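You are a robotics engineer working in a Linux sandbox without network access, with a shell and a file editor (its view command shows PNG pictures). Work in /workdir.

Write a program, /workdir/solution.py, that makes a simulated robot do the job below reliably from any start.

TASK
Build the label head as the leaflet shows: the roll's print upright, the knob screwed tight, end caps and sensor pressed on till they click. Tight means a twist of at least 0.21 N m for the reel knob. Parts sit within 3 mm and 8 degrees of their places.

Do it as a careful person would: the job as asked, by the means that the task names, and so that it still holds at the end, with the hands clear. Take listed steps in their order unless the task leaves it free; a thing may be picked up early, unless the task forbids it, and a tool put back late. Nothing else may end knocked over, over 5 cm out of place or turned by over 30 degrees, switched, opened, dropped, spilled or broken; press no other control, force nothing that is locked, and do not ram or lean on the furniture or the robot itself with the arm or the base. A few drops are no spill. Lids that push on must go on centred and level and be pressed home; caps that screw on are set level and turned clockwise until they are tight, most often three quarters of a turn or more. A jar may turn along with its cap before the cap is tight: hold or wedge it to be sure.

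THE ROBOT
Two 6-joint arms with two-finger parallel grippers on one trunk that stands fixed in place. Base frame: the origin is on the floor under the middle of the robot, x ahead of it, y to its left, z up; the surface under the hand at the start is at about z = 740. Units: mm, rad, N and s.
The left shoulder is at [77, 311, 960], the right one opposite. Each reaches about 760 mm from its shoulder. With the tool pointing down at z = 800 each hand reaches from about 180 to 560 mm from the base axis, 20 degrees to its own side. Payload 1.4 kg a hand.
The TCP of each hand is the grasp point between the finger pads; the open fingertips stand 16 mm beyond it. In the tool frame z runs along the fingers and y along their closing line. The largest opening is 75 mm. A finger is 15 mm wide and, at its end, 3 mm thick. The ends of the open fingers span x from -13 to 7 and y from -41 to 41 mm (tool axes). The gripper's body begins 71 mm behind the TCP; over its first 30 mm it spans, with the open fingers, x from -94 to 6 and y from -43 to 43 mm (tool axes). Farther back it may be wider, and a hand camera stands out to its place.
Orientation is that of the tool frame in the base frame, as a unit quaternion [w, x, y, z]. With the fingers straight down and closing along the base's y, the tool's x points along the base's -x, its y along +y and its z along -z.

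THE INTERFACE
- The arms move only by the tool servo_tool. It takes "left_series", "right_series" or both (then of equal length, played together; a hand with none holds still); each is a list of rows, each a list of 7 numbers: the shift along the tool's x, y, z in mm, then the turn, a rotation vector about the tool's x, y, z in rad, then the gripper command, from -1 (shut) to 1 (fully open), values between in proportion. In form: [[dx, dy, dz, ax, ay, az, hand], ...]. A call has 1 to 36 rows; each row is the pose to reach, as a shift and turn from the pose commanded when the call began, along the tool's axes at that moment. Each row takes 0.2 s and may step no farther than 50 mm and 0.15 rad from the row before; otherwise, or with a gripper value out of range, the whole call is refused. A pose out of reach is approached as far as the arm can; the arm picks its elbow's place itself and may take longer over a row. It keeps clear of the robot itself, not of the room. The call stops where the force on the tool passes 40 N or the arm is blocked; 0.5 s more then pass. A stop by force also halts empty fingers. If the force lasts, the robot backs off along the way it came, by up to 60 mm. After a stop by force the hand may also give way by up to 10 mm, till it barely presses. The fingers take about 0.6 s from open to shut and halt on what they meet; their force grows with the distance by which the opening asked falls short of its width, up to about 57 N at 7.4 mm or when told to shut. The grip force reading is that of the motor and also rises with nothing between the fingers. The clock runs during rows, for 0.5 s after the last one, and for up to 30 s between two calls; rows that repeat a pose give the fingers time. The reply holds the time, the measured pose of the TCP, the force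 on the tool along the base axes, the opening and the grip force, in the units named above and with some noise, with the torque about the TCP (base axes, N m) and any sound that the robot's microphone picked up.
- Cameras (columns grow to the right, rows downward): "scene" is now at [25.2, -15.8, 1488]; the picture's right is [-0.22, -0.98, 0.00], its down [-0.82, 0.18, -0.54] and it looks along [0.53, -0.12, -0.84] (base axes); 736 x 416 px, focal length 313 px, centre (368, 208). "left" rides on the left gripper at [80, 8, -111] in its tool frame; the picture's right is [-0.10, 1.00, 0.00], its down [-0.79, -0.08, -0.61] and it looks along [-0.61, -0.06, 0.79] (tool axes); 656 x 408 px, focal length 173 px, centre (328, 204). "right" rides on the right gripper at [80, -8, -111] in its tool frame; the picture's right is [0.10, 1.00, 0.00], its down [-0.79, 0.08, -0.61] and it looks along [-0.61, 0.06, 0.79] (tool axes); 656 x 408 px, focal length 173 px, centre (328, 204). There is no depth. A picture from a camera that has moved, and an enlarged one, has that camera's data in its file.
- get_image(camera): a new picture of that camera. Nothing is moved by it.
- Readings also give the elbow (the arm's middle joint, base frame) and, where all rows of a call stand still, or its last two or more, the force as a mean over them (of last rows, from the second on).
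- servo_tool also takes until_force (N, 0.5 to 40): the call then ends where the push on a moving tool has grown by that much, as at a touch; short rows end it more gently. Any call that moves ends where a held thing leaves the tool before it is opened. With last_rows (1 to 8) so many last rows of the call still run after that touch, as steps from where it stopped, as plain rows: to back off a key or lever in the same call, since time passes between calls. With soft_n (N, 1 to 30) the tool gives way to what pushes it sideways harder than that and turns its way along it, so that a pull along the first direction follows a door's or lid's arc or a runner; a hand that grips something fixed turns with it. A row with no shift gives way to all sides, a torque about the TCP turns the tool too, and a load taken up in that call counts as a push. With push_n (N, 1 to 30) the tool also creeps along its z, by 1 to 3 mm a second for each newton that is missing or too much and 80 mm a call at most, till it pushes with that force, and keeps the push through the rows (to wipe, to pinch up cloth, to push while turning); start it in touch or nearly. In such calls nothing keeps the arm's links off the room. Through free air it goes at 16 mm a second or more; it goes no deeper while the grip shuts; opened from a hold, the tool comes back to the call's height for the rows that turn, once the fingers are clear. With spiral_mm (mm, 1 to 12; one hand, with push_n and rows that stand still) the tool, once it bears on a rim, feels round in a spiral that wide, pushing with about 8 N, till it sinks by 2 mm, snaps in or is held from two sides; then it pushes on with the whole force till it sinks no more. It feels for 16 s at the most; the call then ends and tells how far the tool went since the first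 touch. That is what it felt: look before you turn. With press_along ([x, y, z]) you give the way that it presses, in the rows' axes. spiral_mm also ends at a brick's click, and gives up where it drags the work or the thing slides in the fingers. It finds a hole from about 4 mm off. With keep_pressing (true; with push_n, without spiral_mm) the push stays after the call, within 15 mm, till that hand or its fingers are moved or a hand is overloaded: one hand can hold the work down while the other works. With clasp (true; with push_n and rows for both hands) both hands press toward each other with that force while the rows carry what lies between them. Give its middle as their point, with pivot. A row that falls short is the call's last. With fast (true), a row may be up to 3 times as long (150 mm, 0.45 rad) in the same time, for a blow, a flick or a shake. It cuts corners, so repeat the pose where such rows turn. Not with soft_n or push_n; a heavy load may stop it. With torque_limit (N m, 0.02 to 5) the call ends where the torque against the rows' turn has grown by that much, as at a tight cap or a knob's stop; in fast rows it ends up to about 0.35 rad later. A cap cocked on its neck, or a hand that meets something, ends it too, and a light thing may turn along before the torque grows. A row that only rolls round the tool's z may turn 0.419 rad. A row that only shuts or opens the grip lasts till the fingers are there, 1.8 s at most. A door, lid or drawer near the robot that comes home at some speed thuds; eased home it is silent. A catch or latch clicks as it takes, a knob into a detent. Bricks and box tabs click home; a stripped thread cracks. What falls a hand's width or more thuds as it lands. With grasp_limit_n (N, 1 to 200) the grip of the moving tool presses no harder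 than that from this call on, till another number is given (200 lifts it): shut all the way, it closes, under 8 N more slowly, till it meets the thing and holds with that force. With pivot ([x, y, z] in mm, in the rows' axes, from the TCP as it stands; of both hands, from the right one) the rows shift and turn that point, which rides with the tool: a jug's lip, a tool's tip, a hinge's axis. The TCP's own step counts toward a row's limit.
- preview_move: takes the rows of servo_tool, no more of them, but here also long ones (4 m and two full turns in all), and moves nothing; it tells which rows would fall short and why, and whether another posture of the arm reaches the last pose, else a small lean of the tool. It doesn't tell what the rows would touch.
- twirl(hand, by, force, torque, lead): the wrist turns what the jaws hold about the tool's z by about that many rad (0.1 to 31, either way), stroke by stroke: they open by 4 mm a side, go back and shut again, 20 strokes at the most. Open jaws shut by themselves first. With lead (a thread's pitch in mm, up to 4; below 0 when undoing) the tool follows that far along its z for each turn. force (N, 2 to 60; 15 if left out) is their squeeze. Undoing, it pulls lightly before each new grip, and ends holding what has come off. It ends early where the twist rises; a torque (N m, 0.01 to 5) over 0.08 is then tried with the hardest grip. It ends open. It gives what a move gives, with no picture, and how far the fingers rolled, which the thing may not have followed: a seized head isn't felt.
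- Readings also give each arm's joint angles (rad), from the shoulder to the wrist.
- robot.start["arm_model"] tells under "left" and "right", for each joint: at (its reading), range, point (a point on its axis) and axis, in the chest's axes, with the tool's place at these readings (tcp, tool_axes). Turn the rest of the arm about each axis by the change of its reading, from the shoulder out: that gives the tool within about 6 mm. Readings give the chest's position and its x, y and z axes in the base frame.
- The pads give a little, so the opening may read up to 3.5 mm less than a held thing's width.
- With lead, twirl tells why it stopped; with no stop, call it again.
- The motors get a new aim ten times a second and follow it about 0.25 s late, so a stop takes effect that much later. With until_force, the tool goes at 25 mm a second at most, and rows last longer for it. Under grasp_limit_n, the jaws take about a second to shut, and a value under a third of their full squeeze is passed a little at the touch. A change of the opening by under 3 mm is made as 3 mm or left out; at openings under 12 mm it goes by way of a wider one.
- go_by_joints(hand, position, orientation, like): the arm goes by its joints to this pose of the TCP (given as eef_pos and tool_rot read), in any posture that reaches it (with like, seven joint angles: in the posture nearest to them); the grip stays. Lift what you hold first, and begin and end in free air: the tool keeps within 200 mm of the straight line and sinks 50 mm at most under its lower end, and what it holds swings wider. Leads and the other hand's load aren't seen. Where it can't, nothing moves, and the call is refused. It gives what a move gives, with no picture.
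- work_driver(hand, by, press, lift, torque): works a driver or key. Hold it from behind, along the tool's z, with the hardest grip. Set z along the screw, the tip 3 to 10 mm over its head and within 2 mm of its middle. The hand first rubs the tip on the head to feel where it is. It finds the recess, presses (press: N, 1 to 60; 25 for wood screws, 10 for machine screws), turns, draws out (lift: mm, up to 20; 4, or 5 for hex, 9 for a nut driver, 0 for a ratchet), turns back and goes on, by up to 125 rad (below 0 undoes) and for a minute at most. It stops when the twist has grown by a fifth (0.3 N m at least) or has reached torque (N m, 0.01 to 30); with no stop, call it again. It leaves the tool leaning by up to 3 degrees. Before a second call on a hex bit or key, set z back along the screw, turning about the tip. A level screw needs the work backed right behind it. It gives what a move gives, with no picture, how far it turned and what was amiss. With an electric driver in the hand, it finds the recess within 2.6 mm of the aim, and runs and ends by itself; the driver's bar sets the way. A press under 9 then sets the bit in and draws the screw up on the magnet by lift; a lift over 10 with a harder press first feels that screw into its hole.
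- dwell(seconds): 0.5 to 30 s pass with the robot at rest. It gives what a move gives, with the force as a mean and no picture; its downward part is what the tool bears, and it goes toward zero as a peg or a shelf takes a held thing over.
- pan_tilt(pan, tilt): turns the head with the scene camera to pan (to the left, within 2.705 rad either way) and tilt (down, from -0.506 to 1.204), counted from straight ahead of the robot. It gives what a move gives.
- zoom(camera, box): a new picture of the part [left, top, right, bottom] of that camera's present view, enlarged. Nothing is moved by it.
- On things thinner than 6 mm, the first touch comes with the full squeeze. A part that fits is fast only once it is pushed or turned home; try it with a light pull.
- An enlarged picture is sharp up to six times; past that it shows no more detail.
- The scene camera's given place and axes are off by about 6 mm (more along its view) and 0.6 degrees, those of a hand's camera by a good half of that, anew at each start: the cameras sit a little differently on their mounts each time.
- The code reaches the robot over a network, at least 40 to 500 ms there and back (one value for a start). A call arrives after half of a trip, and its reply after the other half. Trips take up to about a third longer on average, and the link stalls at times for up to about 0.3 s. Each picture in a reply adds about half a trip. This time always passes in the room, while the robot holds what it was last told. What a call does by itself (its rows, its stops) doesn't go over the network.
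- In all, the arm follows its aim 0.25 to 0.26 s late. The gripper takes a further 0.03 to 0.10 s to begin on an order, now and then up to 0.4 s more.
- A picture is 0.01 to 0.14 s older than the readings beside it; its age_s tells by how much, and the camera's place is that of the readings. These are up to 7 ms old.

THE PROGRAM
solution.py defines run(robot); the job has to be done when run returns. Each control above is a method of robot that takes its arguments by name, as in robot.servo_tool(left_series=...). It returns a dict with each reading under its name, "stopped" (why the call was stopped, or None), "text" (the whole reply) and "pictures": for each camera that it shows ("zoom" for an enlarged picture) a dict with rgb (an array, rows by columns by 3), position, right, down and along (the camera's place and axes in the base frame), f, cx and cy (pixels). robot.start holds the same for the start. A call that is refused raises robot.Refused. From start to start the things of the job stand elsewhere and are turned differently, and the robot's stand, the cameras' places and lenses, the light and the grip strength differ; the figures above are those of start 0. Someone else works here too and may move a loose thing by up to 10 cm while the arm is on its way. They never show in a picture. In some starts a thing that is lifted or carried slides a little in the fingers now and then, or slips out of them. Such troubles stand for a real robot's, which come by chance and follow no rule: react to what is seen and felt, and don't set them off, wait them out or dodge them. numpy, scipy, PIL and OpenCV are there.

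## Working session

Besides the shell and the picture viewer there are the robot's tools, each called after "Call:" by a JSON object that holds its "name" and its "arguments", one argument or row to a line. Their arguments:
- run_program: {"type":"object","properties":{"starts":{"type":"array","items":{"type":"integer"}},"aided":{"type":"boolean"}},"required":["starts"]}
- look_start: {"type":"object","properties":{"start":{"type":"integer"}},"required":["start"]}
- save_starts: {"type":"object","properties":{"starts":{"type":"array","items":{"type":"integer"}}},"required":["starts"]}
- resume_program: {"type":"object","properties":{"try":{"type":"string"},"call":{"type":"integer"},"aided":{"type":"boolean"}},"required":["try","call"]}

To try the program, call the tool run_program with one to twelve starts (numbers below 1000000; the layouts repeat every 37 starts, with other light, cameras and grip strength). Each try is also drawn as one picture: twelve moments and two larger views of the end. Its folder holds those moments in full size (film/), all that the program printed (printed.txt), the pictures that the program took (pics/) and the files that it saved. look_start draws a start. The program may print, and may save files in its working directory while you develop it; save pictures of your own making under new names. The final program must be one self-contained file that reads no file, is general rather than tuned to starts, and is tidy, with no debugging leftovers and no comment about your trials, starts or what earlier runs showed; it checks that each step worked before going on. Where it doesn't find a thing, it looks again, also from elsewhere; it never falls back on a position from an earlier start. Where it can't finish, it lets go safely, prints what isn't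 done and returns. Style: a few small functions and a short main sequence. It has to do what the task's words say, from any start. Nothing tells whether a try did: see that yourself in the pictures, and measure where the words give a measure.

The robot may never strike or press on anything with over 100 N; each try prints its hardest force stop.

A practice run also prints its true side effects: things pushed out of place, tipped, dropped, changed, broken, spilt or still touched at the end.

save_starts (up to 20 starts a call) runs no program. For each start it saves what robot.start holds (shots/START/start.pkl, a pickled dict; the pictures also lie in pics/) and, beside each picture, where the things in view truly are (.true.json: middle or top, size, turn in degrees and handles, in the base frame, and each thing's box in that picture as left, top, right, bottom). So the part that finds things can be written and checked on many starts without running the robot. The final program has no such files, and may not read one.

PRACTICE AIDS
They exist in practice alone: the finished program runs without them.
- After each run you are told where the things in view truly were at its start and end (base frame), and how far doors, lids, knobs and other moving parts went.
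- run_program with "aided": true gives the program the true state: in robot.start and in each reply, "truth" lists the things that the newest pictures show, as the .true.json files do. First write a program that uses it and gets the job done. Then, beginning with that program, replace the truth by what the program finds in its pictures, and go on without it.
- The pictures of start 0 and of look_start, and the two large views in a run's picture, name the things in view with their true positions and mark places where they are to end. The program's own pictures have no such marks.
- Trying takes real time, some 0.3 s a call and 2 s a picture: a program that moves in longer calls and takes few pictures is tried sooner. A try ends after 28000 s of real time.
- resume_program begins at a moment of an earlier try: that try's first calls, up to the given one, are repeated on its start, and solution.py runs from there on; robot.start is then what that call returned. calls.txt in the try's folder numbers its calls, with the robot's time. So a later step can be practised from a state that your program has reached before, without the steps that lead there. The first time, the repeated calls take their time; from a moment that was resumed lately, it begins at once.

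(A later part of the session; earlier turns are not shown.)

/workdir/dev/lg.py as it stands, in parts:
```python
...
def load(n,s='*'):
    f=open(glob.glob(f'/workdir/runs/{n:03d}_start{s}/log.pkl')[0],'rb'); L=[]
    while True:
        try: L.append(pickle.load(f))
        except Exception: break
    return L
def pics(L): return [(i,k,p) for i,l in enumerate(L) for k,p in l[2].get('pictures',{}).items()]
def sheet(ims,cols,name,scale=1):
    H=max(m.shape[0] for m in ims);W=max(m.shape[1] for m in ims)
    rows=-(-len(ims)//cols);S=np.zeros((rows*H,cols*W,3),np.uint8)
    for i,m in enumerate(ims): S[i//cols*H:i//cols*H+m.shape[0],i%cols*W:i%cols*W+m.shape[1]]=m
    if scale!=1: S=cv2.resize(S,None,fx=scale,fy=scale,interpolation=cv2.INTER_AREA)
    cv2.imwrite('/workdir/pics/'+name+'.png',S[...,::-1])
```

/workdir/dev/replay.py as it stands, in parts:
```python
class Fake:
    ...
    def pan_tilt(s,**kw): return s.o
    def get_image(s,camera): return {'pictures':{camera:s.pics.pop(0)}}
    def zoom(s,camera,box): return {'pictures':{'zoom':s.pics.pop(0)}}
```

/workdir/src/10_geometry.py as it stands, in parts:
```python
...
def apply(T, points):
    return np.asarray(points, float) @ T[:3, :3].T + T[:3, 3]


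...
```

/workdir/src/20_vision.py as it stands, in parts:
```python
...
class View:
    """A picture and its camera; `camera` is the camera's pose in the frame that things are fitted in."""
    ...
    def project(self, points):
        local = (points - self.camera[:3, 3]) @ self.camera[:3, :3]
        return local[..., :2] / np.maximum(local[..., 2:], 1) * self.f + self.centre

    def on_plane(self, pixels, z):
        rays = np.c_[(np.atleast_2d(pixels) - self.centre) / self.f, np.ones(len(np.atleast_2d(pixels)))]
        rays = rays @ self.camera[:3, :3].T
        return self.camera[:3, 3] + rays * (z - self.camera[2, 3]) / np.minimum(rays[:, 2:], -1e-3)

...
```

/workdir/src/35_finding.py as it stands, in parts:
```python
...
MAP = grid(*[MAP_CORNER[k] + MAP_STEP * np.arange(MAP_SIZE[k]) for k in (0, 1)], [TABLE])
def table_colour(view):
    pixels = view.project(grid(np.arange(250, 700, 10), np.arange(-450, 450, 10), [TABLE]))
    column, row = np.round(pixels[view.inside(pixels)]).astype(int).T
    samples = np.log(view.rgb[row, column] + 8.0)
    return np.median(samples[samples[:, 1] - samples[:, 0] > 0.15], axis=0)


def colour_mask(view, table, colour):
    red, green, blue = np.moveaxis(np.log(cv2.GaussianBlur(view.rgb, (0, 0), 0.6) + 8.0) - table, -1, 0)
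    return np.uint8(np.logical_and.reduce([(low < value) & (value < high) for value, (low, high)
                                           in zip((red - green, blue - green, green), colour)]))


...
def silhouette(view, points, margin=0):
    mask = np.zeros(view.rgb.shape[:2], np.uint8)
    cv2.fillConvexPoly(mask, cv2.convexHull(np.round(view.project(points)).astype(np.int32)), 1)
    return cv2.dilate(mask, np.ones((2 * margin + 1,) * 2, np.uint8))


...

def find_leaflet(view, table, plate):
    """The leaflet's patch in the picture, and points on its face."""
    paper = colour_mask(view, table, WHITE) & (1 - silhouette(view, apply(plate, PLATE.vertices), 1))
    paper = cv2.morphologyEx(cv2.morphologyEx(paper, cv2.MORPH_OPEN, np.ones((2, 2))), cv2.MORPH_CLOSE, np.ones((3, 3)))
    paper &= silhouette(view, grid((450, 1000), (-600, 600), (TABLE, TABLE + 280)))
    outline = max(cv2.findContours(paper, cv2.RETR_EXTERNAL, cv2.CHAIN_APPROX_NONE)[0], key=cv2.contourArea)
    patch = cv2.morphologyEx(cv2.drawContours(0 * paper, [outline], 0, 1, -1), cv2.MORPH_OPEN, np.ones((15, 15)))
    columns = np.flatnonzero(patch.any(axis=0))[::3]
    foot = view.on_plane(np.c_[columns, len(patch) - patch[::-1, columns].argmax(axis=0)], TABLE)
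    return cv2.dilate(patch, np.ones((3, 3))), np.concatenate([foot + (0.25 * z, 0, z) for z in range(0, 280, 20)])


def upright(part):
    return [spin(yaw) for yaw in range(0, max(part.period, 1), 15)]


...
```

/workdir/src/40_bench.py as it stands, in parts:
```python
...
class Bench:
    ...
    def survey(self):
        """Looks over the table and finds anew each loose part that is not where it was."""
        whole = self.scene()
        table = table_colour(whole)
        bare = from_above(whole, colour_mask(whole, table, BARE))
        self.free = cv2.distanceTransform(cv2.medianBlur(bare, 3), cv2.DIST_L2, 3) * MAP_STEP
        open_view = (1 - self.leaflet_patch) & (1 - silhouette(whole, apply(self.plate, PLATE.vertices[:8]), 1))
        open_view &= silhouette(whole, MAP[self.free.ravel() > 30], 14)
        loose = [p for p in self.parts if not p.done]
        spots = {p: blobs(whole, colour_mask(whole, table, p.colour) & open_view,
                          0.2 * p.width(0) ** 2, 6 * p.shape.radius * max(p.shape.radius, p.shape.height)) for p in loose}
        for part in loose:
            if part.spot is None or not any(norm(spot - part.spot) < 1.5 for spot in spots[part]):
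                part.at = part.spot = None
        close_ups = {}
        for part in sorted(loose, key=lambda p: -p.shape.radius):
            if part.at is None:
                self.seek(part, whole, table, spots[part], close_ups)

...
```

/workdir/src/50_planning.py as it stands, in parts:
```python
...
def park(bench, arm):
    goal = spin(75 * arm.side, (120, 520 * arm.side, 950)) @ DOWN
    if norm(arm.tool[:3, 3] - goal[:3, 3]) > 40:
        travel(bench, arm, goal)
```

```bash
cd /workdir && cat src/50_planning.py src/55_calibration.py dev/main_survey.py dev/logwrap.py dev/lg.py dev/core.py dev/replay.py
```

```text
# ---------------------------------------------------------------- choosing grips and paths

SPINS, TILTS = np.arange(0, 360, 15), np.arange(-180, 180, 6)
PAD = np.array([1.0, 0.0, 11.0])  # the point between the pads that is set on a part's axis
RISE = 50.0


def tilted(degrees):
    return pose(turn=(0, -np.radians(degrees), 0)) @ DOWN @ pose(-PAD)


def over_floor(tool, gap):
    """How far the hand could sink onto a floor at z = 0; all but its blades keep some distance."""
    return min(apply(tool, piece)[:, 2].min() - (0.3 if k < 2 else 6) for k, piece in enumerate(hand_pieces(gap)))


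def clearance(tool, gap, cloud, load=()):
    local = apply(inv(tool), cloud[norm(cloud - apply(tool, (0, 0, -90)), axis=1) < 190])
    return min(-depth_in(planes, local).max() for planes in [*hand_solids(gap), *load]) if len(local) else 100.0


@lru_cache(None)
def grips(part):
    """The tool's poses in the part's frame, by spin and tilt, and which of them take hold of it."""
    poses, usable = np.zeros((len(SPINS), len(TILTS), 4, 4)), np.ones((len(SPINS), len(TILTS)), bool)
    for j, tilt in enumerate(TILTS):
        height = part.shape.height / 2
        if abs(tilt) < 60:
            height = max(part.hold, part.floor + 1.2 - over_floor(tilted(tilt), 30))
        usable[:, j] = height < part.shape.height - 2
        poses[:, j] = [spin(turn, UP * height) @ tilted(tilt) for turn in SPINS]
    if part.period == 180:
        usable[SPINS % 90 != 0] = False
    return poses, usable


def opening_for(part, spin_degrees):
    return round(min(OPEN, part.width(spin_degrees) + 16))


def grip_costs(arm, part, at, cloud, rise):
    """How awkward each grip is with the part at a pose from which it is lifted by `rise`; infinite if impossible."""
    poses, usable = grips(part)
    tools = at @ poses
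    usable = usable & (abs(tools[..., 2, 1]) < 0.12) & (tools[..., 2, 2] < -0.55)
    slack = np.minimum(arm.slack(tools), arm.slack(shifted(tools, UP * rise)))
    usable &= (slack > (0.1, 0.1, 0.16, 0.04, 0.1, 0.08)).all(axis=-1)
    lean = np.degrees(np.arccos(np.clip(-tools[..., 2, 2], -1, 1)))
    costs = (lean / 16) ** 2 + ((np.maximum(0, (0.3, 0.3, 0.6, 0.2, 0.4, 0.6) - slack) / 0.25) ** 2).sum(axis=-1)
    near = cloud[norm(cloud[:, :2] - at[:2, 3], axis=1) < 240]
    for i, j in np.argwhere(usable):
        gap = opening_for(part, SPINS[i])
        room = clearance(tools[i, j], gap, near) if over_floor(tools[i, j], gap) > TABLE - 1.5 else 0
        if room > 4:
            room = min(room, clearance(shifted(tools[i, j], UP * rise), gap, near))
        costs[i, j] += (max(0, 18 - room) / 5) ** 2 if room > 4 else np.inf
    return np.where(usable, costs, np.inf)


def seat_pose(plate, part):
    return plate @ pose(part.seat)


def approach_height(part):
    """How far over its seat a part has to be to pass over its pin."""
    return (92 if part.seat[:2] == SPINDLE else part.entry) - part.seat[2] + 8


def folded(part, costs):
    """The costs by arm, spin and tilt, with the cheapest of the spins that the part's symmetry makes alike."""
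    alike = max(1, part.period // 15)
    return costs.reshape(2, -1, alike, len(TILTS)).min(axis=1)


def free_places(bench, part):
    """Bare places on the table near the middle and near where each arm works best."""
    room = bench.free.ravel()
    cloud = bench.obstacles(part)[::5]
    places = []
    for best in ((300, 0), (400, 0), (430, 230), (430, -230), (400, 400), (400, -400)):
        score = norm(MAP[:, :2] - best, axis=1) - 3 * np.minimum(room, 90)
        for cell in np.argsort(np.where(room > part.shape.radius + 25, score, np.inf))[:400:20]:
            if norm(cloud - MAP[cell], axis=1).min() > part.shape.radius + 35:
                places.append(MAP[cell])
                break
    return places


def plan(bench, part):
    """The next carry toward the part's seat: the arm, the grip, the pose to bring it to, and whether that is the seat."""
    cloud = bench.obstacles(part)
    seat = seat_pose(bench.plate, part)
    around_seat = cloud[norm(cloud[:, :2] - seat[:2, 3], axis=1) > 40]
    at_seat = np.array([grip_costs(arm, part, seat, around_seat, approach_height(part)) for arm in bench.arms])
    at_seat = np.where((TILTS >= -12)[None, None], 2 * at_seat, np.inf) + seat_extra(bench, part, seat)
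    places = [part.at, seat]
    costs = [np.array([grip_costs(arm, part, part.at, cloud, RISE) for arm in bench.arms]), at_seat]
    regrip = 12.0
    if (folded(part, costs[0]) + folded(part, at_seat)).min() > regrip:
        rests = upright(part)[::2] + ([] if stands(part.at) else lying(part, 12))
        places += [shifted(rest, place) for place in free_places(bench, part) for rest in rests]
        costs += [np.array([grip_costs(arm, part, at, cloud, RISE) for arm in bench.arms]) for at in places[2:]]
    table = np.array([folded(part, c).ravel() for c in costs])
    carry = np.array([(table + row).min(axis=1) for row in table]) + regrip
    to_seat = carry[:, 1].copy()
    to_seat[1] = 0
    for _ in range(3):
        to_seat = np.minimum(to_seat, (carry + to_seat).min(axis=1))
    then = 1 + np.argmin((carry[0] + to_seat)[1:])
    if not np.isfinite(carry[0, then] + to_seat[then]):
        raise Trouble("no way to bring it to its place")
    side, first, tilt = np.unravel_index(np.argmin(table[0] + table[then]), (2, max(1, part.period // 15), len(TILTS)))
    alike = np.arange(first, len(SPINS), max(1, part.period // 15))
    take_at, put_at = (alike[np.argmin(costs[k][side, alike, tilt])] for k in (0, then))
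    print("  plan", part.name, bench.arms[side].name, "tilt", TILTS[tilt], "cost", round(carry[0, then] - regrip, 1), round(to_seat[then], 1), "to", places[then][:3, 3].round())
    return bench.arms[side], grips(part)[0][take_at, tilt], places[then] @ spin(SPINS[put_at] - SPINS[take_at]), then == 1


def seat_extra(bench, part, seat):
    return 0.0


def lowest_point(arm, tool):
    points = np.concatenate(hand_pieces(round(arm.gap)))
    if arm.load:
        points = np.r_[points, apply(inv(arm.grip), arm.load.shape.vertices)]
    return apply(tool, points)[:, 2].min()


def raised(arm, tool, level):
    """Poses like the tool's with all of the hand over a level; where need be leaning out or nearer the shoulder."""
    out = (tool[:3, 3] - arm.base) * (1, 1, 0)
    out /= norm(out)
    for shift, lean in sorted(grid((0, -25, -50, -90, 30, 70), (0, 6, 12, 20, 30)), key=lambda a: abs(a[0]) + 2.5 * a[1]):
        T = change_pose(np.r_[np.cross(out, UP) * np.radians(lean), out * shift], tool[:3, 3]) @ tool
        T = shifted(T, UP * max(level - lowest_point(arm, T), 0))
        if (arm.slack(T) > (0, 0, 0.1, 0.02, 0, 0)).all():
            yield T


def sweep(arm, stops):
    """Tool poses, a row apart, that pass the stops by way of the joints and start and end gently."""
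    joints = arm.joints(np.array(stops))
    dense = np.concatenate([np.linspace(a, b, 24, endpoint=False) for a, b in zip(joints, joints[1:])] + [joints[-1:]])
    tools = [forward(arm.base + arm.errors[6:9], q) for q in dense]
    time = np.cumsum([0] + [max(norm(b[:3, 3] - a[:3, 3]) / 36, norm(rotvec(inv(a) @ b)) / 0.11, 1e-6)
                            for a, b in zip(tools, tools[1:])])
    pace = np.minimum(1, 0.4 * np.minimum(*[np.arange(1, int(time[-1]) + 4)[::way] for way in (1, -1)]))
    moments = np.cumsum(pace) / pace.sum() * time[-1]
    rows = np.array([np.interp(moments, time, column) for column in dense.T]).T
    return [forward(arm.base + arm.errors[6:9], q) for q in rows]


def travel(bench, arm, goal, rest=0):
    """Brings the hand to a pose by the lowest path that clears all that is known."""
    cloud, gap = bench.obstacles(arm.load), round(arm.gap if arm.load else max(arm.gap, arm.opening))
    load = placed(arm.load.shape.solids, inv(arm.grip)) if arm.load else ()
    ends = [arm.tool, goal]
    room = [min(20, clearance(T, gap, cloud, load)) - 2 for T in ends]

    def tightness(T):
        need = min(18, *[r + 0.25 * norm(T[:3, 3] - end[:3, 3]) for r, end in zip(room, ends)])
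        return need - clearance(T, gap, cloud, load)

    options = []
    for level in (800, 825, 855, 885, 930):
        vias = [next((T for T in raised(arm, end, level) if tightness(T) < 0), end) for end in ends]
        path = sweep(arm, [ends[0], *vias, goal])
        options.append((max(tightness(T) for T in path), level, path))
        if options[-1][0] < 0:
            break
    worst, level, path = min(options, key=lambda option: option[:2])
    if worst > 10:
        raise Trouble("no clear path")
    reply = arm.follow(path, rest)
    if reply["stopped"] or norm(arm.tool[:3, 3] - goal[:3, 3]) > 20:
        print(reply["stopped"], reply["text"][-400:])
        raise Trouble(f"the {arm.name} hand did not get there")


def park(bench, arm):
    goal = spin(75 * arm.side, (120, 520 * arm.side, 950)) @ DOWN
    if norm(arm.tool[:3, 3] - goal[:3, 3]) > 40:
        travel(bench, arm, goal)


# ---------------------------------------------------------------- calibrating an arm against the plate

ERROR_SPREAD = np.r_[np.radians([1.2, 1.2, 1.5, 3, 3, 3.5]), 8, 8, 2, np.radians([0.4] * 3), [3.5] * 3]
# heading from the line between shoulder and plate, lean, and how far short of the plate and to its left the hand stays
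CALIBRATION_POSES = [(0, 12, 120, 0), (-65, 0, 60, -30), (-50, 35, 130, 0), (0, 35, 90, 0), (0, 0, 20, 0),
                     (50, 35, 130, 0), (75, 0, 60, 30)]


def calibrate(bench, arm):
    """Looks at the plate from several sides and fits the errors of the arm's readings to what the camera shows."""
    sightings = []

    def misfit(scaled):
        errors = scaled * ERROR_SPREAD
        offsets = [seen @ inv(arm.true_camera(reading, errors)) @ bench.plate for reading, seen in sightings]
        offsets = [inv(bench.plate) @ T for T in offsets]
        return np.concatenate([scaled] + [np.r_[rotvec(T) / 0.003, T[:3, 3] / 0.8] for T in offsets])

    line_up = bearing(bench.plate[:3, 3] - arm.base)
    for turn, lean, short, left in CALIBRATION_POSES:
        tool = spin(line_up + turn, bench.plate[:3, 3]) @ pose((-short, left, 0)) @ tilted(lean)
        level = 860 if sightings else 890
        options = (T for pull in range(0, 300, 30) for T in raised(arm, shifted(tool, apply(spin(line_up), (-pull, 0, 0))), level))
        goal = next((T for T in options if clearance(T, round(OPEN), bench.obstacles()) > 25), None)
        if goal is None:
            continue
        travel(bench, arm, goal, rest=1)
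        view = arm.look()
        spread = doubt(3.0, 6) if not sightings else doubt(2.0, 5)
        seen, borne = fit([view], PLATE, bench.plate, spread, view.camera[:3, 3])
        seen, borne = fit([view], PLATE, seen, spread, view.camera[:3, 3], rough=False)
        print("  cal", arm.name, goal[:3, 3].round(), round(borne, 2), (seen[:3, 3] - bench.plate[:3, 3]).round(1))
        if borne > 0.65:
            sightings.append((arm.reading, bench.plate @ inv(seen) @ view.camera))
            arm.errors = least_squares(misfit, arm.errors / ERROR_SPREAD, loss="soft_l1", f_scale=2).x * ERROR_SPREAD
    print("  errors", np.degrees(arm.errors[:6]).round(1), arm.errors[6:9].round(1), np.degrees(arm.errors[9:12]).round(1), arm.errors[12:].round(1), misfit(arm.errors / ERROR_SPREAD)[15:].std().round(2))
    if len(sightings) < 3:
        raise Trouble(f"the {arm.name} hand's camera does not find the plate")
    park(bench, arm)


def run(robot):
    import time
    bench = Bench(robot)
    for arm in bench.arms:
        park(bench, arm)
    bench.find_plate()
    print(bench.plate[:3,3], bearing(bench.plate[:,0]), time.process_time())
    bench.survey()
    print(time.process_time())
    for arm in bench.arms:
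        calibrate(bench, arm)
    for part in bench.parts:
        if part.at is None: print('MISSING', part.name); continue
        try: plan(bench, part)
        except Trouble as e: print('NOPLAN', part.name, e)
    print(time.process_time())
    import pickle; pickle.dump(dict(plate=bench.plate, errors=[a.errors for a in bench.arms], at=[p.at for p in bench.parts], leaflet=bench.leaflet, free=bench.free), open('state.pkl','wb'))
    print(' '*1500)

# ---- development logging ----
import pickle as _pickle, time as _time
class _Log:
    def __init__(s, robot):
        s.r = robot; s.start = robot.start; s.Refused = robot.Refused; s.log = [("start", {}, robot.start, 0)]; s.n = 0
        s.f = open("log.pkl", "wb"); _pickle.dump(s.log[0], s.f)
    def __getattr__(s, name):
        def call(**kw):
            t0 = _time.time()
            out = getattr(s.r, name)(**kw)
            s.n += 1
            _pickle.dump((name, kw, out, _time.time() - t0), s.f); s.f.flush()
            return out
        return call
_run = run
def run(robot):
    _run(_Log(robot))
import pickle,glob,numpy as np,cv2
np.set_printoptions(precision=2,suppress=True,linewidth=200)
def load(n,s='*'):
    f=open(glob.glob(f'/workdir/runs/{n:03d}_start{s}/log.pkl')[0],'rb'); L=[]
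    while True:
        try: L.append(pickle.load(f))
        except Exception: break
    return L
def pics(L): return [(i,k,p) for i,l in enumerate(L) for k,p in l[2].get('pictures',{}).items()]
def sheet(ims,cols,name,scale=1):
    H=max(m.shape[0] for m in ims);W=max(m.shape[1] for m in ims)
    rows=-(-len(ims)//cols);S=np.zeros((rows*H,cols*W,3),np.uint8)
    for i,m in enumerate(ims): S[i//cols*H:i//cols*H+m.shape[0],i%cols*W:i%cols*W+m.shape[1]]=m
    if scale!=1: S=cv2.resize(S,None,fx=scale,fy=scale,interpolation=cv2.INTER_AREA)
    cv2.imwrite('/workdir/pics/'+name+'.png',S[...,::-1])
import glob,sys
sys.path.insert(0,'/workdir/dev')
from lg import *
for _f in sorted(glob.glob('/workdir/src/*.py')): exec(compile(open(_f).read(),_f,'exec'))
def overlay(view,items,scale=1):
    im=cv2.resize(view.rgb,None,fx=scale,fy=scale,interpolation=cv2.INTER_CUBIC)
    for it in items:
        shape,T=it[:2]; col=it[2] if len(it)>2 else (255,0,255)
        pts,_=view.visible_edges(shape,T,500)
        for p in view.project(apply(T,pts)): cv2.circle(im,tuple(np.round(((p+.5)*scale-.5)*8).astype(int)),5,col,-1,cv2.LINE_AA,3)
    return im
def toolpose(o,h):
    q=o[h+'_tool_rot']; return pose(o[h+'_eef_pos'],Rotation.from_quat([*q[1:],q[0]]).as_rotvec())
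def truepose(t): return spin(t['yaw'],[t['centre'][0],t['centre'][1],740])
class Fake:
    """Ideal robot for a dry run of the motion code; serves pictures from a list."""
    class Refused(Exception): pass
    def __init__(s,start,pictures): s.start=start; s.o=dict(start); s.pics=list(pictures); s.t=0
    def servo_tool(s,**kw):
        for h in ('left','right'):
            rows=kw.get(h+'_series')
            if rows:
                a=np.array([[0]*7]+rows); d=np.diff(a,axis=0); assert len(rows)<=36 and norm(d[:,:3],axis=1).max()<=50 and norm(d[:,3:6],axis=1).max()<=.15,(d.round(2))
                T=toolpose(s.o,h)@pose(rows[-1][:3],rows[-1][3:6]); q=Rotation.from_matrix(T[:3,:3]).as_quat(); s.o[h+'_eef_pos']=T[:3,3]; s.o[h+'_tool_rot']=[q[3],*q[:3]]; s.t+=.2*len(rows)+.5
        return s.o
    def pan_tilt(s,**kw): return s.o
    def get_image(s,camera): return {'pictures':{camera:s.pics.pop(0)}}
    def zoom(s,camera,box): return {'pictures':{'zoom':s.pics.pop(0)}}
```

```bash
cd /workdir && cat > dev/mk.sh <<'E'
#!/bin/bash
cd /workdir && cat src/*.py "$@" dev/logwrap.py > solution.py && python -m py_compile solution.py
E
chmod +x dev/mk.sh && dev/mk.sh dev/main_survey.py && python - <<'E'
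import sys; sys.path.insert(0,'dev')
from lg import *
L=load(6,8)
print(L[0][2].keys())
for t in L[0][2]['truth'][:30]: print(t)
E
```

```text
dict_keys(['stopped', 'text', 't', 'left_eef_pos', 'left_tool_rot', 'left_contact_force', 'left_torque', 'left_finger_gap', 'left_finger_force', 'left_joint angles', 'left_elbow', 'right_eef_pos', 'right_tool_rot', 'right_contact_force', 'right_torque', 'right_finger_gap', 'right_finger_force', 'right_joint angles', 'right_elbow', 'chest position', 'chest axes', 'head pan, tilt', 'truth', 'pictures', 'arm_model'])
{'name': 'label head plate', 'centre': [372.0, -82.0, 786.0], 'size': [280.0, 150.0, 92.0], 'yaw': 88.0, 'tilt': 0, 'foot_top_z': [740.0, 832.0]}
{'name': 'reel hub', 'centre': [292.0, 156.0, 762.0], 'size': [76.0, 74.0, 44.0], 'yaw': 35.0, 'tilt': 0, 'foot_top_z': [740.0, 784.0]}
{'name': 'narrow label roll', 'centre': [473.0, 252.0, 760.0], 'size': [58.0, 57.0, 40.0], 'yaw': -178.0, 'tilt': 0, 'foot_top_z': [740.0, 780.0]}
{'name': 'reel disc', 'centre': [532.0, -12.0, 747.0], 'size': [76.0, 74.0, 15.0], 'yaw': 96.0, 'tilt': 0, 'foot_top_z': [740.0, 755.0]}
{'name': 'guide roller', 'centre': [260.0, -168.0, 761.0], 'size': [20.0, 20.0, 42.0], 'yaw': -60.0, 'tilt': 0, 'foot_top_z': [740.0, 782.0]}
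{'name': 'guide roller', 'centre': [475.0, 153.0, 761.0], 'size': [20.0, 20.0, 42.0], 'yaw': -4.0, 'tilt': 0, 'foot_top_z': [740.0, 782.0]}
{'name': 'drive roller', 'centre': [552.0, -397.0, 761.0], 'size': [32.0, 32.0, 42.0], 'yaw': -74.0, 'tilt': 0, 'foot_top_z': [740.0, 782.0]}
{'name': 'card core', 'centre': [459.0, -401.0, 761.0], 'size': [33.0, 33.0, 42.0], 'yaw': 10.0, 'tilt': 0, 'foot_top_z': [740.0, 782.0]}
{'name': 'peel block', 'centre': [219.0, -407.0, 761.0], 'size': [52.0, 18.0, 42.0], 'yaw': 134.0, 'tilt': 0, 'foot_top_z': [740.0, 782.0]}
{'name': 'reel knob', 'centre': [498.0, 91.0, 748.0], 'size': [32.0, 32.0, 17.0], 'yaw': 117.0, 'tilt': 0, 'foot_top_z': [740.0, 757.0]}
{'name': 'end cap', 'centre': [537.0, -182.0, 747.0], 'size': [18.0, 18.0, 14.0], 'yaw': 179.0, 'tilt': 0, 'foot_top_z': [740.0, 754.0]}
{'name': 'end cap', 'centre': [221.0, -335.0, 747.0], 'size': [18.0, 18.0, 14.0], 'yaw': 154.0, 'tilt': 0, 'foot_top_z': [740.0, 754.0]}
{'name': 'gap sensor', 'centre': [276.0, -301.0, 749.0], 'size': [34.0, 18.0, 48.0], 'yaw': -14.0, 'tilt': 90, 'foot_top_z': [740.0, 758.0]}
```

Call:
{"name": "run_program", "arguments": {
  "starts": [0,8],
  "aided": true
}}

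```text
start 0: the program ran to its end; ended at 82 s after 51 calls; force stops 0; side effects: none; picture: runs/007_start0/film.png
truly, at the start (base frame, mm): label head plate middle [509.0, -111.0, 786.0], turned -89.0 degrees; reel hub middle [367.0, 202.0, 762.0], turned -20.0 degrees; narrow label roll middle [510.0, 292.0, 760.0], turned 60.0 degrees; reel disc middle [496.0, 153.0, 747.0], turned -140.0 degrees; guide roller middle [583.0, 234.0, 761.0], turned 54.0 degrees; guide roller middle [724.0, 263.0, 761.0], turned 53.0 degrees; drive roller middle [356.0, 33.0, 761.0], turned -13.0 degrees; card core middle [657.0, -253.0, 761.0], turned -80.0 degrees; peel block middle [378.0, -218.0, 761.0], turned 116.0 degrees; reel knob middle [301.0, 353.0, 748.0], turned 13.0 degrees; end cap middle [595.0, 179.0, 747.0], turned -128.0 degrees; end cap middle [634.0, -348.0, 747.0], turned 135.0 degrees; gap sensor middle [299.0, -360.0, 749.0], turned -36.0 degrees
truly, at the end (base frame, mm): label head plate middle [509.0, -111.0, 786.0], turned -89.0 degrees; reel hub middle [367.0, 202.0, 762.0], turned -20.0 degrees; narrow label roll middle [510.0, 292.0, 760.0], turned 60.0 degrees; reel disc middle [496.0, 153.0, 747.0], turned -140.0 degrees; guide roller middle [583.0, 234.0, 761.0], turned 54.0 degrees; guide roller middle [724.0, 263.0, 761.0], turned 53.0 degrees; drive roller middle [356.0, 33.0, 761.0], turned -13.0 degrees; card core middle [657.0, -253.0, 761.0], turned -80.0 degrees; peel block middle [378.0, -218.0, 761.0], turned 116.0 degrees; reel knob middle [301.0, 353.0, 748.0], turned 13.0 degrees; end cap middle [595.0, 179.0, 747.0], turned -128.0 degrees; end cap middle [634.0, -348.0, 747.0], turned 135.0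 degrees; gap sensor middle [299.0, -360.0, 749.0], turned -36.0 degrees
3.  877.] 0.94 [-1.1 -2.3 -1.4]
  cal right [ 490. -166.  876.] 0.91 [-0.8  1.3  0.6]
  errors [ 0.   0.   0.7 -0.8  0.2 -1.3] [2.5 5.5 1.3] [-0.1  0.  -0. ] [ 1.8 -1.   3.5] 1.05
  plan reel hub left tilt 30 cost 10.5 0.0 to [529. -13. 757.]
  plan label roll left tilt 30 cost 10.5 0.0 to [529. -13. 760.]
  plan reel disc left tilt 24 cost 9.1 0.0 to [529. -13. 801.]
  plan reel knob left tilt 24 cost 8.8 0.0 to [529. -13. 816.]
  plan back guide roller left tilt 54 cost 34.2 0.0 to [551. -90. 757.]
  plan front guide roller left tilt 24 cost 6.8 0.0 to [465. -74. 757.]
  plan back end cap right tilt 24 cost 7.1 0.0 to [551. -90. 799.]
  plan front end cap left tilt 24 cost 6.8 0.0 to [465. -74. 799.]
  plan card core right tilt 30 cost 10.7 0.0 to [ 550. -208.  757.]
  plan drive roller right tilt 0 cost 0.3 0.0 to [ 537. -148.  757.]
  plan peel block right tilt 0 cost 0.0 0.0 to [ 469. -204.  754.]
  plan gap sensor right tilt -48 cost 16.6 12.6 to [ 432. -336.  740.]
15.30780557

start 8: the program ran to its end; ended at 90 s after 47 calls; force stops 0; side effects: none; picture: runs/007_start8/film.png
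truly, at the start (base frame, mm): label head plate middle [372.0, -82.0, 786.0], turned 88.0 degrees; reel hub middle [292.0, 156.0, 762.0], turned 35.0 degrees; narrow label roll middle [473.0, 252.0, 760.0], turned -178.0 degrees; reel disc middle [532.0, -12.0, 747.0], turned 96.0 degrees; guide roller middle [260.0, -168.0, 761.0], turned -60.0 degrees; guide roller middle [475.0, 153.0, 761.0], turned -4.0 degrees; drive roller middle [552.0, -397.0, 761.0], turned -74.0 degrees; card core middle [459.0, -401.0, 761.0], turned 10.0 degrees; peel block middle [219.0, -407.0, 761.0], turned 134.0 degrees; reel knob middle [498.0, 91.0, 748.0], turned 117.0 degrees; end cap middle [537.0, -182.0, 747.0], turned 179.0 degrees; end cap middle [221.0, -335.0, 747.0], turned 154.0 degrees; gap sensor middle [276.0, -301.0, 749.0], turned -14.0 degrees
truly, at the end (base frame, mm): label head plate middle [372.0, -82.0, 786.0], turned 88.0 degrees; reel hub middle [292.0, 156.0, 762.0], turned 35.0 degrees; narrow label roll middle [473.0, 252.0, 760.0], turned -178.0 degrees; reel disc middle [532.0, -12.0, 747.0], turned 96.0 degrees; guide roller middle [260.0, -168.0, 761.0], turned -60.0 degrees; guide roller middle [475.0, 153.0, 761.0], turned -4.0 degrees; drive roller middle [552.0, -397.0, 761.0], turned -74.0 degrees; card core middle [459.0, -401.0, 761.0], turned 10.0 degrees; peel block middle [219.0, -407.0, 761.0], turned 134.0 degrees; reel knob middle [498.0, 91.0, 748.0], turned 117.0 degrees; end cap middle [537.0, -182.0, 747.0], turned 179.0 degrees; end cap middle [221.0, -335.0, 747.0], turned 154.0 degrees; gap sensor middle [276.0, -301.0, 749.0], turned -14.0 degrees
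] 0.91 [-0.7 -2.3 -1.8]
  cal right [ 365. -144.  876.] 0.91 [-0.8 -0.1 -0. ]
  errors [ 1.3  0.2  0.3 -1.3 -3.   1.4] [-0.6  5.9  0.5] [-0.1 -0.4 -0.3] [ 0.3  1.7 -1. ] 0.82
  plan reel hub right tilt 0 cost 0.4 0.0 to [ 350. -168.  757.]
  plan label roll left tilt 24 cost 6.8 0.0 to [ 350. -168.  760.]
  plan reel disc right tilt 18 cost 4.5 0.0 to [ 350. -168.  801.]
  plan reel knob left tilt 24 cost 6.7 0.0 to [ 350. -168.  816.]
  plan back guide roller right tilt 0 cost 0.7 0.0 to [332. -89. 757.]
  plan front guide roller left tilt -114 cost 8.0 39.9 to [352. 289. 750.]
  plan back end cap right tilt 0 cost 4.3 0.0 to [332. -89. 799.]
  plan front end cap right tilt 0 cost 0.0 0.0 to [ 416. -110.  799.]
  plan card core right tilt 0 cost 0.0 0.0 to [340.  29. 757.]
  plan drive roller right tilt 6 cost 0.6 0.0 to [349. -33. 757.]
  plan peel block right tilt 0 cost 3.0 0.0 to [420.  20. 754.]
  plan gap sensor right tilt -48 cost 23.0 12.0 to [ 360. -420.  740.]
16.501185359
```

```bash
cd /workdir && cat runs/007_start0/printed.txt | cut -c1-200; cat runs/007_start8/printed.txt | cut -c1-200
```

```text
[ 511.02813837 -103.33675223  740.        ] -88.5903045319519 1.194191731
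  seek reel hub [223. 489. 760.] 0.15 [225. 501. 740.] 1.0
  seek reel hub [358. 202. 760.] 0.97 [367. 207. 740.] 1.0
  seek reel disc [483. 156. 760.] 0.97 [495. 160. 740.] 1.0
  seek label roll [519. 305. 760.] 0.95 [508. 298. 740.] 1.0
  seek peel block [656. 658. 760.] 0.42 [638. 662. 749.] -0.0
  seek peel block [ 388. -212.  760.] 0.92 [ 381. -211.  740.] 1.0
  seek gap sensor [ 299. -350.  760.] 0.95 [ 317. -334.  749.] -0.0
  seek card core [ 662. -244.  760.] 1.0 [ 659. -244.  740.] 1.0
  seek drive roller [360.  39. 760.] 0.97 [357.  39. 740.] 1.0
  seek reel knob [297. 354. 760.] 0.93 [300. 358. 740.] 1.0
  seek back guide roller [656. 658. 760.] 0.73 [644. 651. 750.] -0.0
  seek back guide roller [741. 279. 760.] 0.79 [721. 270. 740.] 1.0
  seek back guide roller [598. 248. 760.] 0.75 [581. 240. 740.] 1.0
  seek back guide roller [771. 669. 760.] 0.27 [792. 662. 750.] -0.0
  seek front guide roller [656. 658. 760.] 0.73 [644. 651. 750.] -0.0
  seek front guide roller [598. 248. 760.] 0.75 [581. 240. 740.] 1.0
  seek front guide roller [771. 669. 760.] 0.27 [792. 662. 750.] -0.0
  seek back end cap [ 626. -333.  760.] 0.88 [ 637. -339.  740.] 1.0
  seek front end cap [583. 183. 760.] 0.88 [593. 186. 740.] 1.0
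7.117274796
  cal left [421. -22. 907.] 0.84 [-12.2  -5.   -2.3]
  cal left [499. -38. 889.] 0.89 [ 6.8 -1.   0.1]
  cal left [515.  32. 877.] 0.89 [0.8 1.  0.5]
  cal left [440. -40. 877.] 0.82 [ 1.1 -2.2 -0.8]
  cal left [497. -91. 877.] 0.85 [ 1.7 -1.9  0.9]
  cal left [ 377. -123.  877.] 0.86 [1.8 1.1 3.4]
  cal left [ 445. -111.  889.] 0.84 [0.1 1.8 0.7]
  errors [ 0.2  0.1  0.3 -1.3  1.9  0.8] [-6.8  2.6  1. ] [-0.1 -0.1 -0.1] [0.3 3.2 1.5] 0.99
  cal right [ 400. -152.  907.] 0.88 [-5.  -7.9  3.6]
  cal right [447. -87. 876.] 0.83 [-0.6 -0.4  0.3]
  cal right [390. -43. 877.] 0.88 [0.7 4.1 2.9]
  cal right [ 423. -142.  877.] 0.89 [ 1.3 -2.8 -1.9]
  cal right [ 494. -111.  877.] 0.93 [ 2.7 -0.6  0.4]
  cal right [ 473. -233.  877.] 0.94 [-1.1 -2.3 -1.4]
  cal right [ 490. -166.  876.] 0.91 [-0.8  1.3  0.6]
  errors [ 0.   0.   0.7 -0.8  0.2 -1.3] [2.5 5.5 1.3] [-0.1  0.  -0. ] [ 1.8 -1.   3.5] 1.05
  plan reel hub left tilt 30 cost 10.5 0.0 to [529. -13. 757.]
  plan label roll left tilt 30 cost 10.5 0.0 to [529. -13. 760.]
  plan reel disc left tilt 24 cost 9.1 0.0 to [529. -13. 801.]
  plan reel knob left tilt 24 cost 8.8 0.0 to [529. -13. 816.]
  plan back guide roller left tilt 54 cost 34.2 0.0 to [551. -90. 757.]
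  plan front guide roller left tilt 24 cost 6.8 0.0 to [465. -74. 757.]
  plan back end cap right tilt 24 cost 7.1 0.0 to [551. -90. 799.]
  plan front end cap left tilt 24 cost 6.8 0.0 to [465. -74. 799.]
  plan card core right tilt 30 cost 10.7 0.0 to [ 550. -208.  757.]
  plan drive roller right tilt 0 cost 0.3 0.0 to [ 537. -148.  757.]
  plan peel block right tilt 0 cost 0.0 0.0 to [ 469. -204.  754.]
  plan gap sensor right tilt -48 cost 16.6 12.6 to [ 432. -336.  740.]
15.30780557
                                                                                                                                                                                                        
[372.3978208  -78.38889563 740.        ] 88.31669418361089 1.121202573
  seek reel hub [282. 155. 760.] 0.98 [290. 159. 740.] 1.0
  seek reel disc [518.  -6. 760.] 0.99 [531.  -7. 740.] 1.0
  seek label roll [480. 262. 760.] 0.97 [469. 256. 740.] 1.0
  seek peel block [ 226. -411.  760.] 0.95 [ 221. -404.  739.] 1.0
  seek gap sensor [ 274. -293.  760.] 0.97 [ 283. -274.  749.] -0.0
  seek card core [ 462. -397.  760.] 1.0 [ 461. -396.  740.] 1.0
  seek drive roller [ 556. -393.  760.] 0.99 [ 553. -392.  740.] 1.0
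  seek reel knob [492.  95. 760.] 0.96 [496.  95. 740.] 1.0
  seek back guide roller [657. 552. 760.] 0.52 [668. 534. 750.] -0.0
  seek back guide roller [ 154. -636.  760.] 0.29 [ 141. -618.  740.] 1.0
  seek back guide roller [ 268. -169.  760.] 0.84 [ 260. -164.  740.] 1.0
  seek front guide roller [657. 552. 760.] 0.52 [668. 534. 750.] -0.0
  seek front guide roller [ 154. -636.  760.] 0.29 [ 141. -618.  740.] 1.0
  seek front guide roller [506. 554. 760.] 0.0 [490. 555. 750.] -0.0
  seek front guide roller [575. 555. 760.] 0.75 [577. 549. 750.] -0.0
  seek back end cap [ 219. -326.  760.] 0.9 [ 222. -332.  740.] 1.0
  seek front end cap [ 528. -174.  760.] 0.82 [ 537. -177.  740.] 1.0
6.910067129
  cal left [295.  15. 907.] 0.9 [ 5.  -7.7  3.8]
  cal left [371. -12. 876.] 0.94 [-2.5 -2.1  0.7]
  cal left [397.  55. 877.] 0.92 [ 2.2 -0.1  0.2]
  cal left [312.  -5. 877.] 0.87 [-0.4  0.7  1.9]
  cal left [360. -64. 877.] 0.94 [-0.1  0.5  2.2]
  cal left [306. -76. 876.] 0.96 [-2.7 -0.1  1. ]
  errors [ 0.7 -0.   0.6  0.9  0.2 -6.2] [ 4.3 -2.3  0.1] [-0.1  0.   0.2] [-3.1 -0.3 -0.7] 0.8
  cal right [ 273. -149.  907.] 0.88 [-11.8  -0.2  -3.6]
  cal right [306. -75. 876.] 0.91 [ 2.8 -0.1  2.4]
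  cal right [352. -93. 877.] 0.89 [1.6 0.6 0.2]
  cal right [357. -89. 876.] 0.9 [-0.3 -0.6 -0.6]
  cal right [ 361. -213.  877.] 0.91 [-0.7 -2.3 -1.8]
  cal right [ 365. -144.  876.] 0.91 [-0.8 -0.1 -0. ]
  errors [ 1.3  0.2  0.3 -1.3 -3.   1.4] [-0.6  5.9  0.5] [-0.1 -0.4 -0.3] [ 0.3  1.7 -1. ] 0.82
  plan reel hub right tilt 0 cost 0.4 0.0 to [ 350. -168.  757.]
  plan label roll left tilt 24 cost 6.8 0.0 to [ 350. -168.  760.]
  plan reel disc right tilt 18 cost 4.5 0.0 to [ 350. -168.  801.]
  plan reel knob left tilt 24 cost 6.7 0.0 to [ 350. -168.  816.]
  plan back guide roller right tilt 0 cost 0.7 0.0 to [332. -89. 757.]
  plan front guide roller left tilt -114 cost 8.0 39.9 to [352. 289. 750.]
  plan back end cap right tilt 0 cost 4.3 0.0 to [332. -89. 799.]
  plan front end cap right tilt 0 cost 0.0 0.0 to [ 416. -110.  799.]
  plan card core right tilt 0 cost 0.0 0.0 to [340.  29. 757.]
  plan drive roller right tilt 6 cost 0.6 0.0 to [349. -33. 757.]
  plan peel block right tilt 0 cost 3.0 0.0 to [420.  20. 754.]
  plan gap sensor right tilt -48 cost 23.0 12.0 to [ 360. -420.  740.]
16.501185359
                                                                                                                                                                                                        
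```

View /workdir/runs/007_start0/film.png

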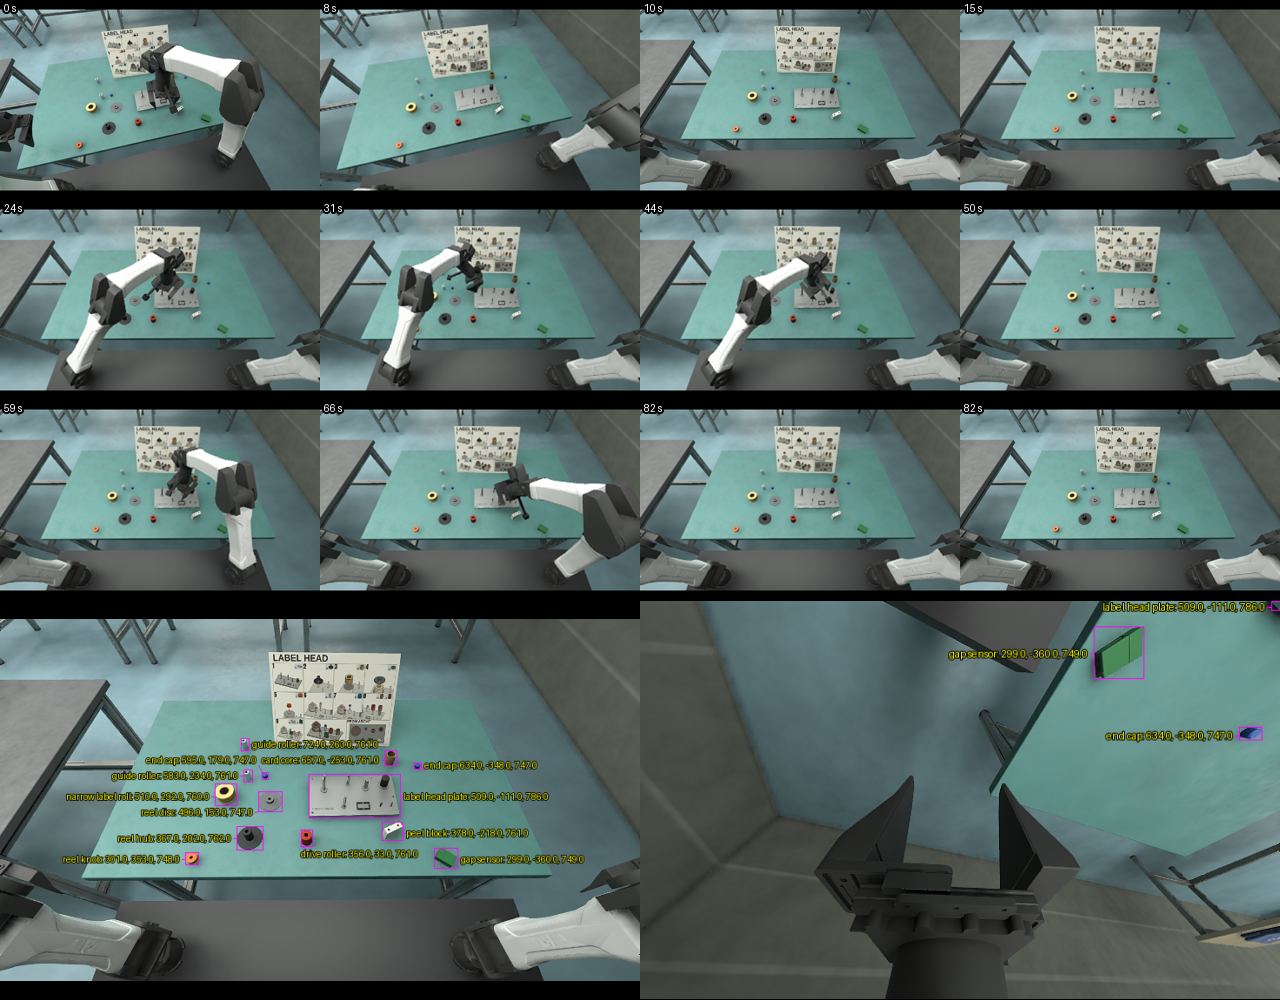

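```bash
cd /workdir && cat > dev/t2.py <<'E'
exec(open('/workdir/dev/core.py').read())
ims=[]
for s in (8,0):
    L=load(7,s); P=pics(L)
    st=pickle.load(open(f'/workdir/runs/007_start{s}/state.pkl','rb'))
    whole=[View(p) for i,k,p in P if k=='scene' and i>0][1]
    table=table_colour(whole)
    patch,leaf=find_leaflet(whole,table,st['plate'])
    im=whole.rgb.copy()
    m=colour_mask(whole,table,WHITE)
    im2=im.copy(); im2[m>0]=(255,0,0); im2[patch>0]//=2
    b=colour_mask(whole,table,BARE); im3=im.copy(); im3[b>0]=(0,0,255)
    for p in whole.project(leaf): cv2.circle(im3,tuple(p.round().astype(int)),1,(255,255,0),-1)
    ims+=[im2,im3]
sheet(ims,2,'a')
E
python dev/t2.py
```

```text
(no output)
```

View /workdir/pics/a.png

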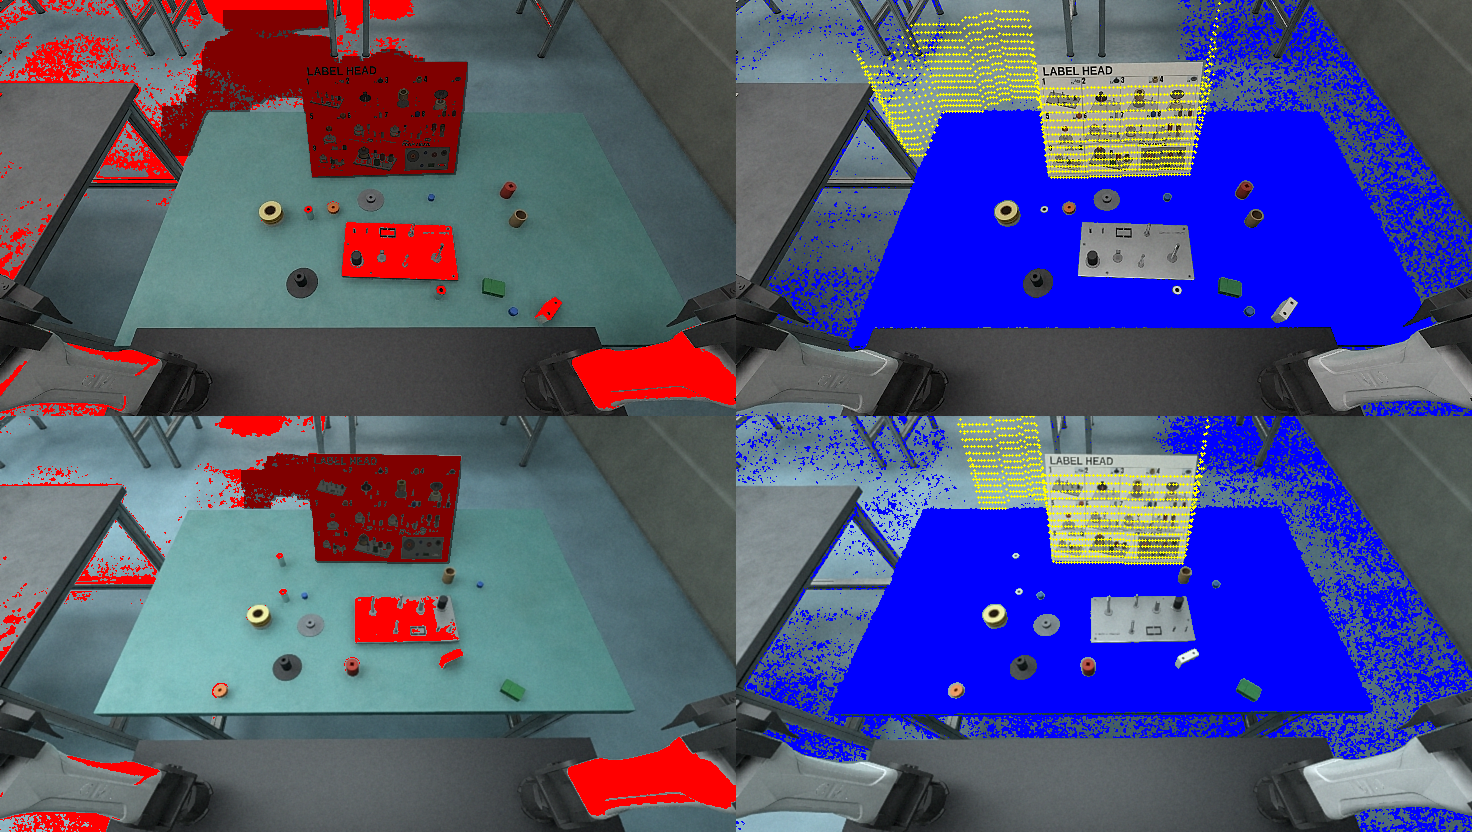

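```bash
cd /workdir && python - <<'E'
import re
p='src/35_finding.py'; s=open(p).read()
old=s[s.index('def find_leaflet'):s.index('def upright')]
new='''def largest_patch(mask):
    outline = max(cv2.findContours(mask, cv2.RETR_EXTERNAL, cv2.CHAIN_APPROX_NONE)[0], key=cv2.contourArea)
    return cv2.drawContours(0 * mask, [outline], 0, 1, -1)


def table_top(view, table):
    """The table's top in the picture, with all that stands on it."""
    bare = largest_patch(cv2.morphologyEx(colour_mask(view, table, BARE), cv2.MORPH_OPEN, np.ones((7, 7))))
    return cv2.erode(cv2.fillConvexPoly(0 * bare, cv2.convexHull(cv2.findNonZero(bare)), 1), np.ones((5, 5)))


def find_leaflet(view, table, plate):
    """The leaflet's patch in the picture, and points on its face."""
    paper = colour_mask(view, table, WHITE) & (1 - silhouette(view, apply(plate, PLATE.vertices), 1))
    paper = cv2.morphologyEx(paper & table_top(view, table), cv2.MORPH_CLOSE, np.ones((3, 3)))
    patch = largest_patch(paper)
    patch = cv2.morphologyEx(cv2.morphologyEx(patch, cv2.MORPH_CLOSE, np.ones((15, 15))), cv2.MORPH_OPEN, np.ones((15, 15)))
    columns = np.flatnonzero(patch.any(axis=0))[::3]
    foot = view.on_plane(np.c_[columns, len(patch) - patch[::-1, columns].argmax(axis=0)], TABLE)
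    return cv2.dilate(patch, np.ones((3, 3))), np.concatenate([foot + (0.25 * z, 0, z) for z in range(0, 280, 20)])


'''
s=s.replace(old,new); open(p,'w').write(s)
p='src/40_bench.py'; s=open(p).read()
s=s.replace("open_view &= silhouette(whole, MAP[self.free.ravel() > 30], 14)","open_view &= table_top(whole, table)")
open(p,'w').write(s)
E
cat > dev/main_park.py <<'E'
def run(robot):
    bench = Bench(robot)
    for arm in bench.arms:
        park(bench, arm)
    robot.pan_tilt(pan=0.0, tilt=1.0)
    robot.get_image(camera="scene")
    for y in (80, 170, 260):
        for x in (130, 290, 450):
            robot.zoom(camera="scene", box=[x, y, x + 160, y + 90])
E
cat > dev/t3.py <<'E'
exec(open('/workdir/dev/core.py').read())
import json
ims=[]
for s in range(20):
    st=pickle.load(open(f'/workdir/shots/{s}/start.pkl','rb'))
    whole=View(st['pictures']['scene']); table=table_colour(whole)
    im=whole.rgb.copy(); top=table_top(whole,table)
    cv2.drawContours(im,cv2.findContours(top,cv2.RETR_EXTERNAL,cv2.CHAIN_APPROX_NONE)[0],-1,(255,0,0),2)
    ims.append(im)
sheet(ims,4,'a',0.5)
E
python dev/t3.py
```

```text
(no output)
```

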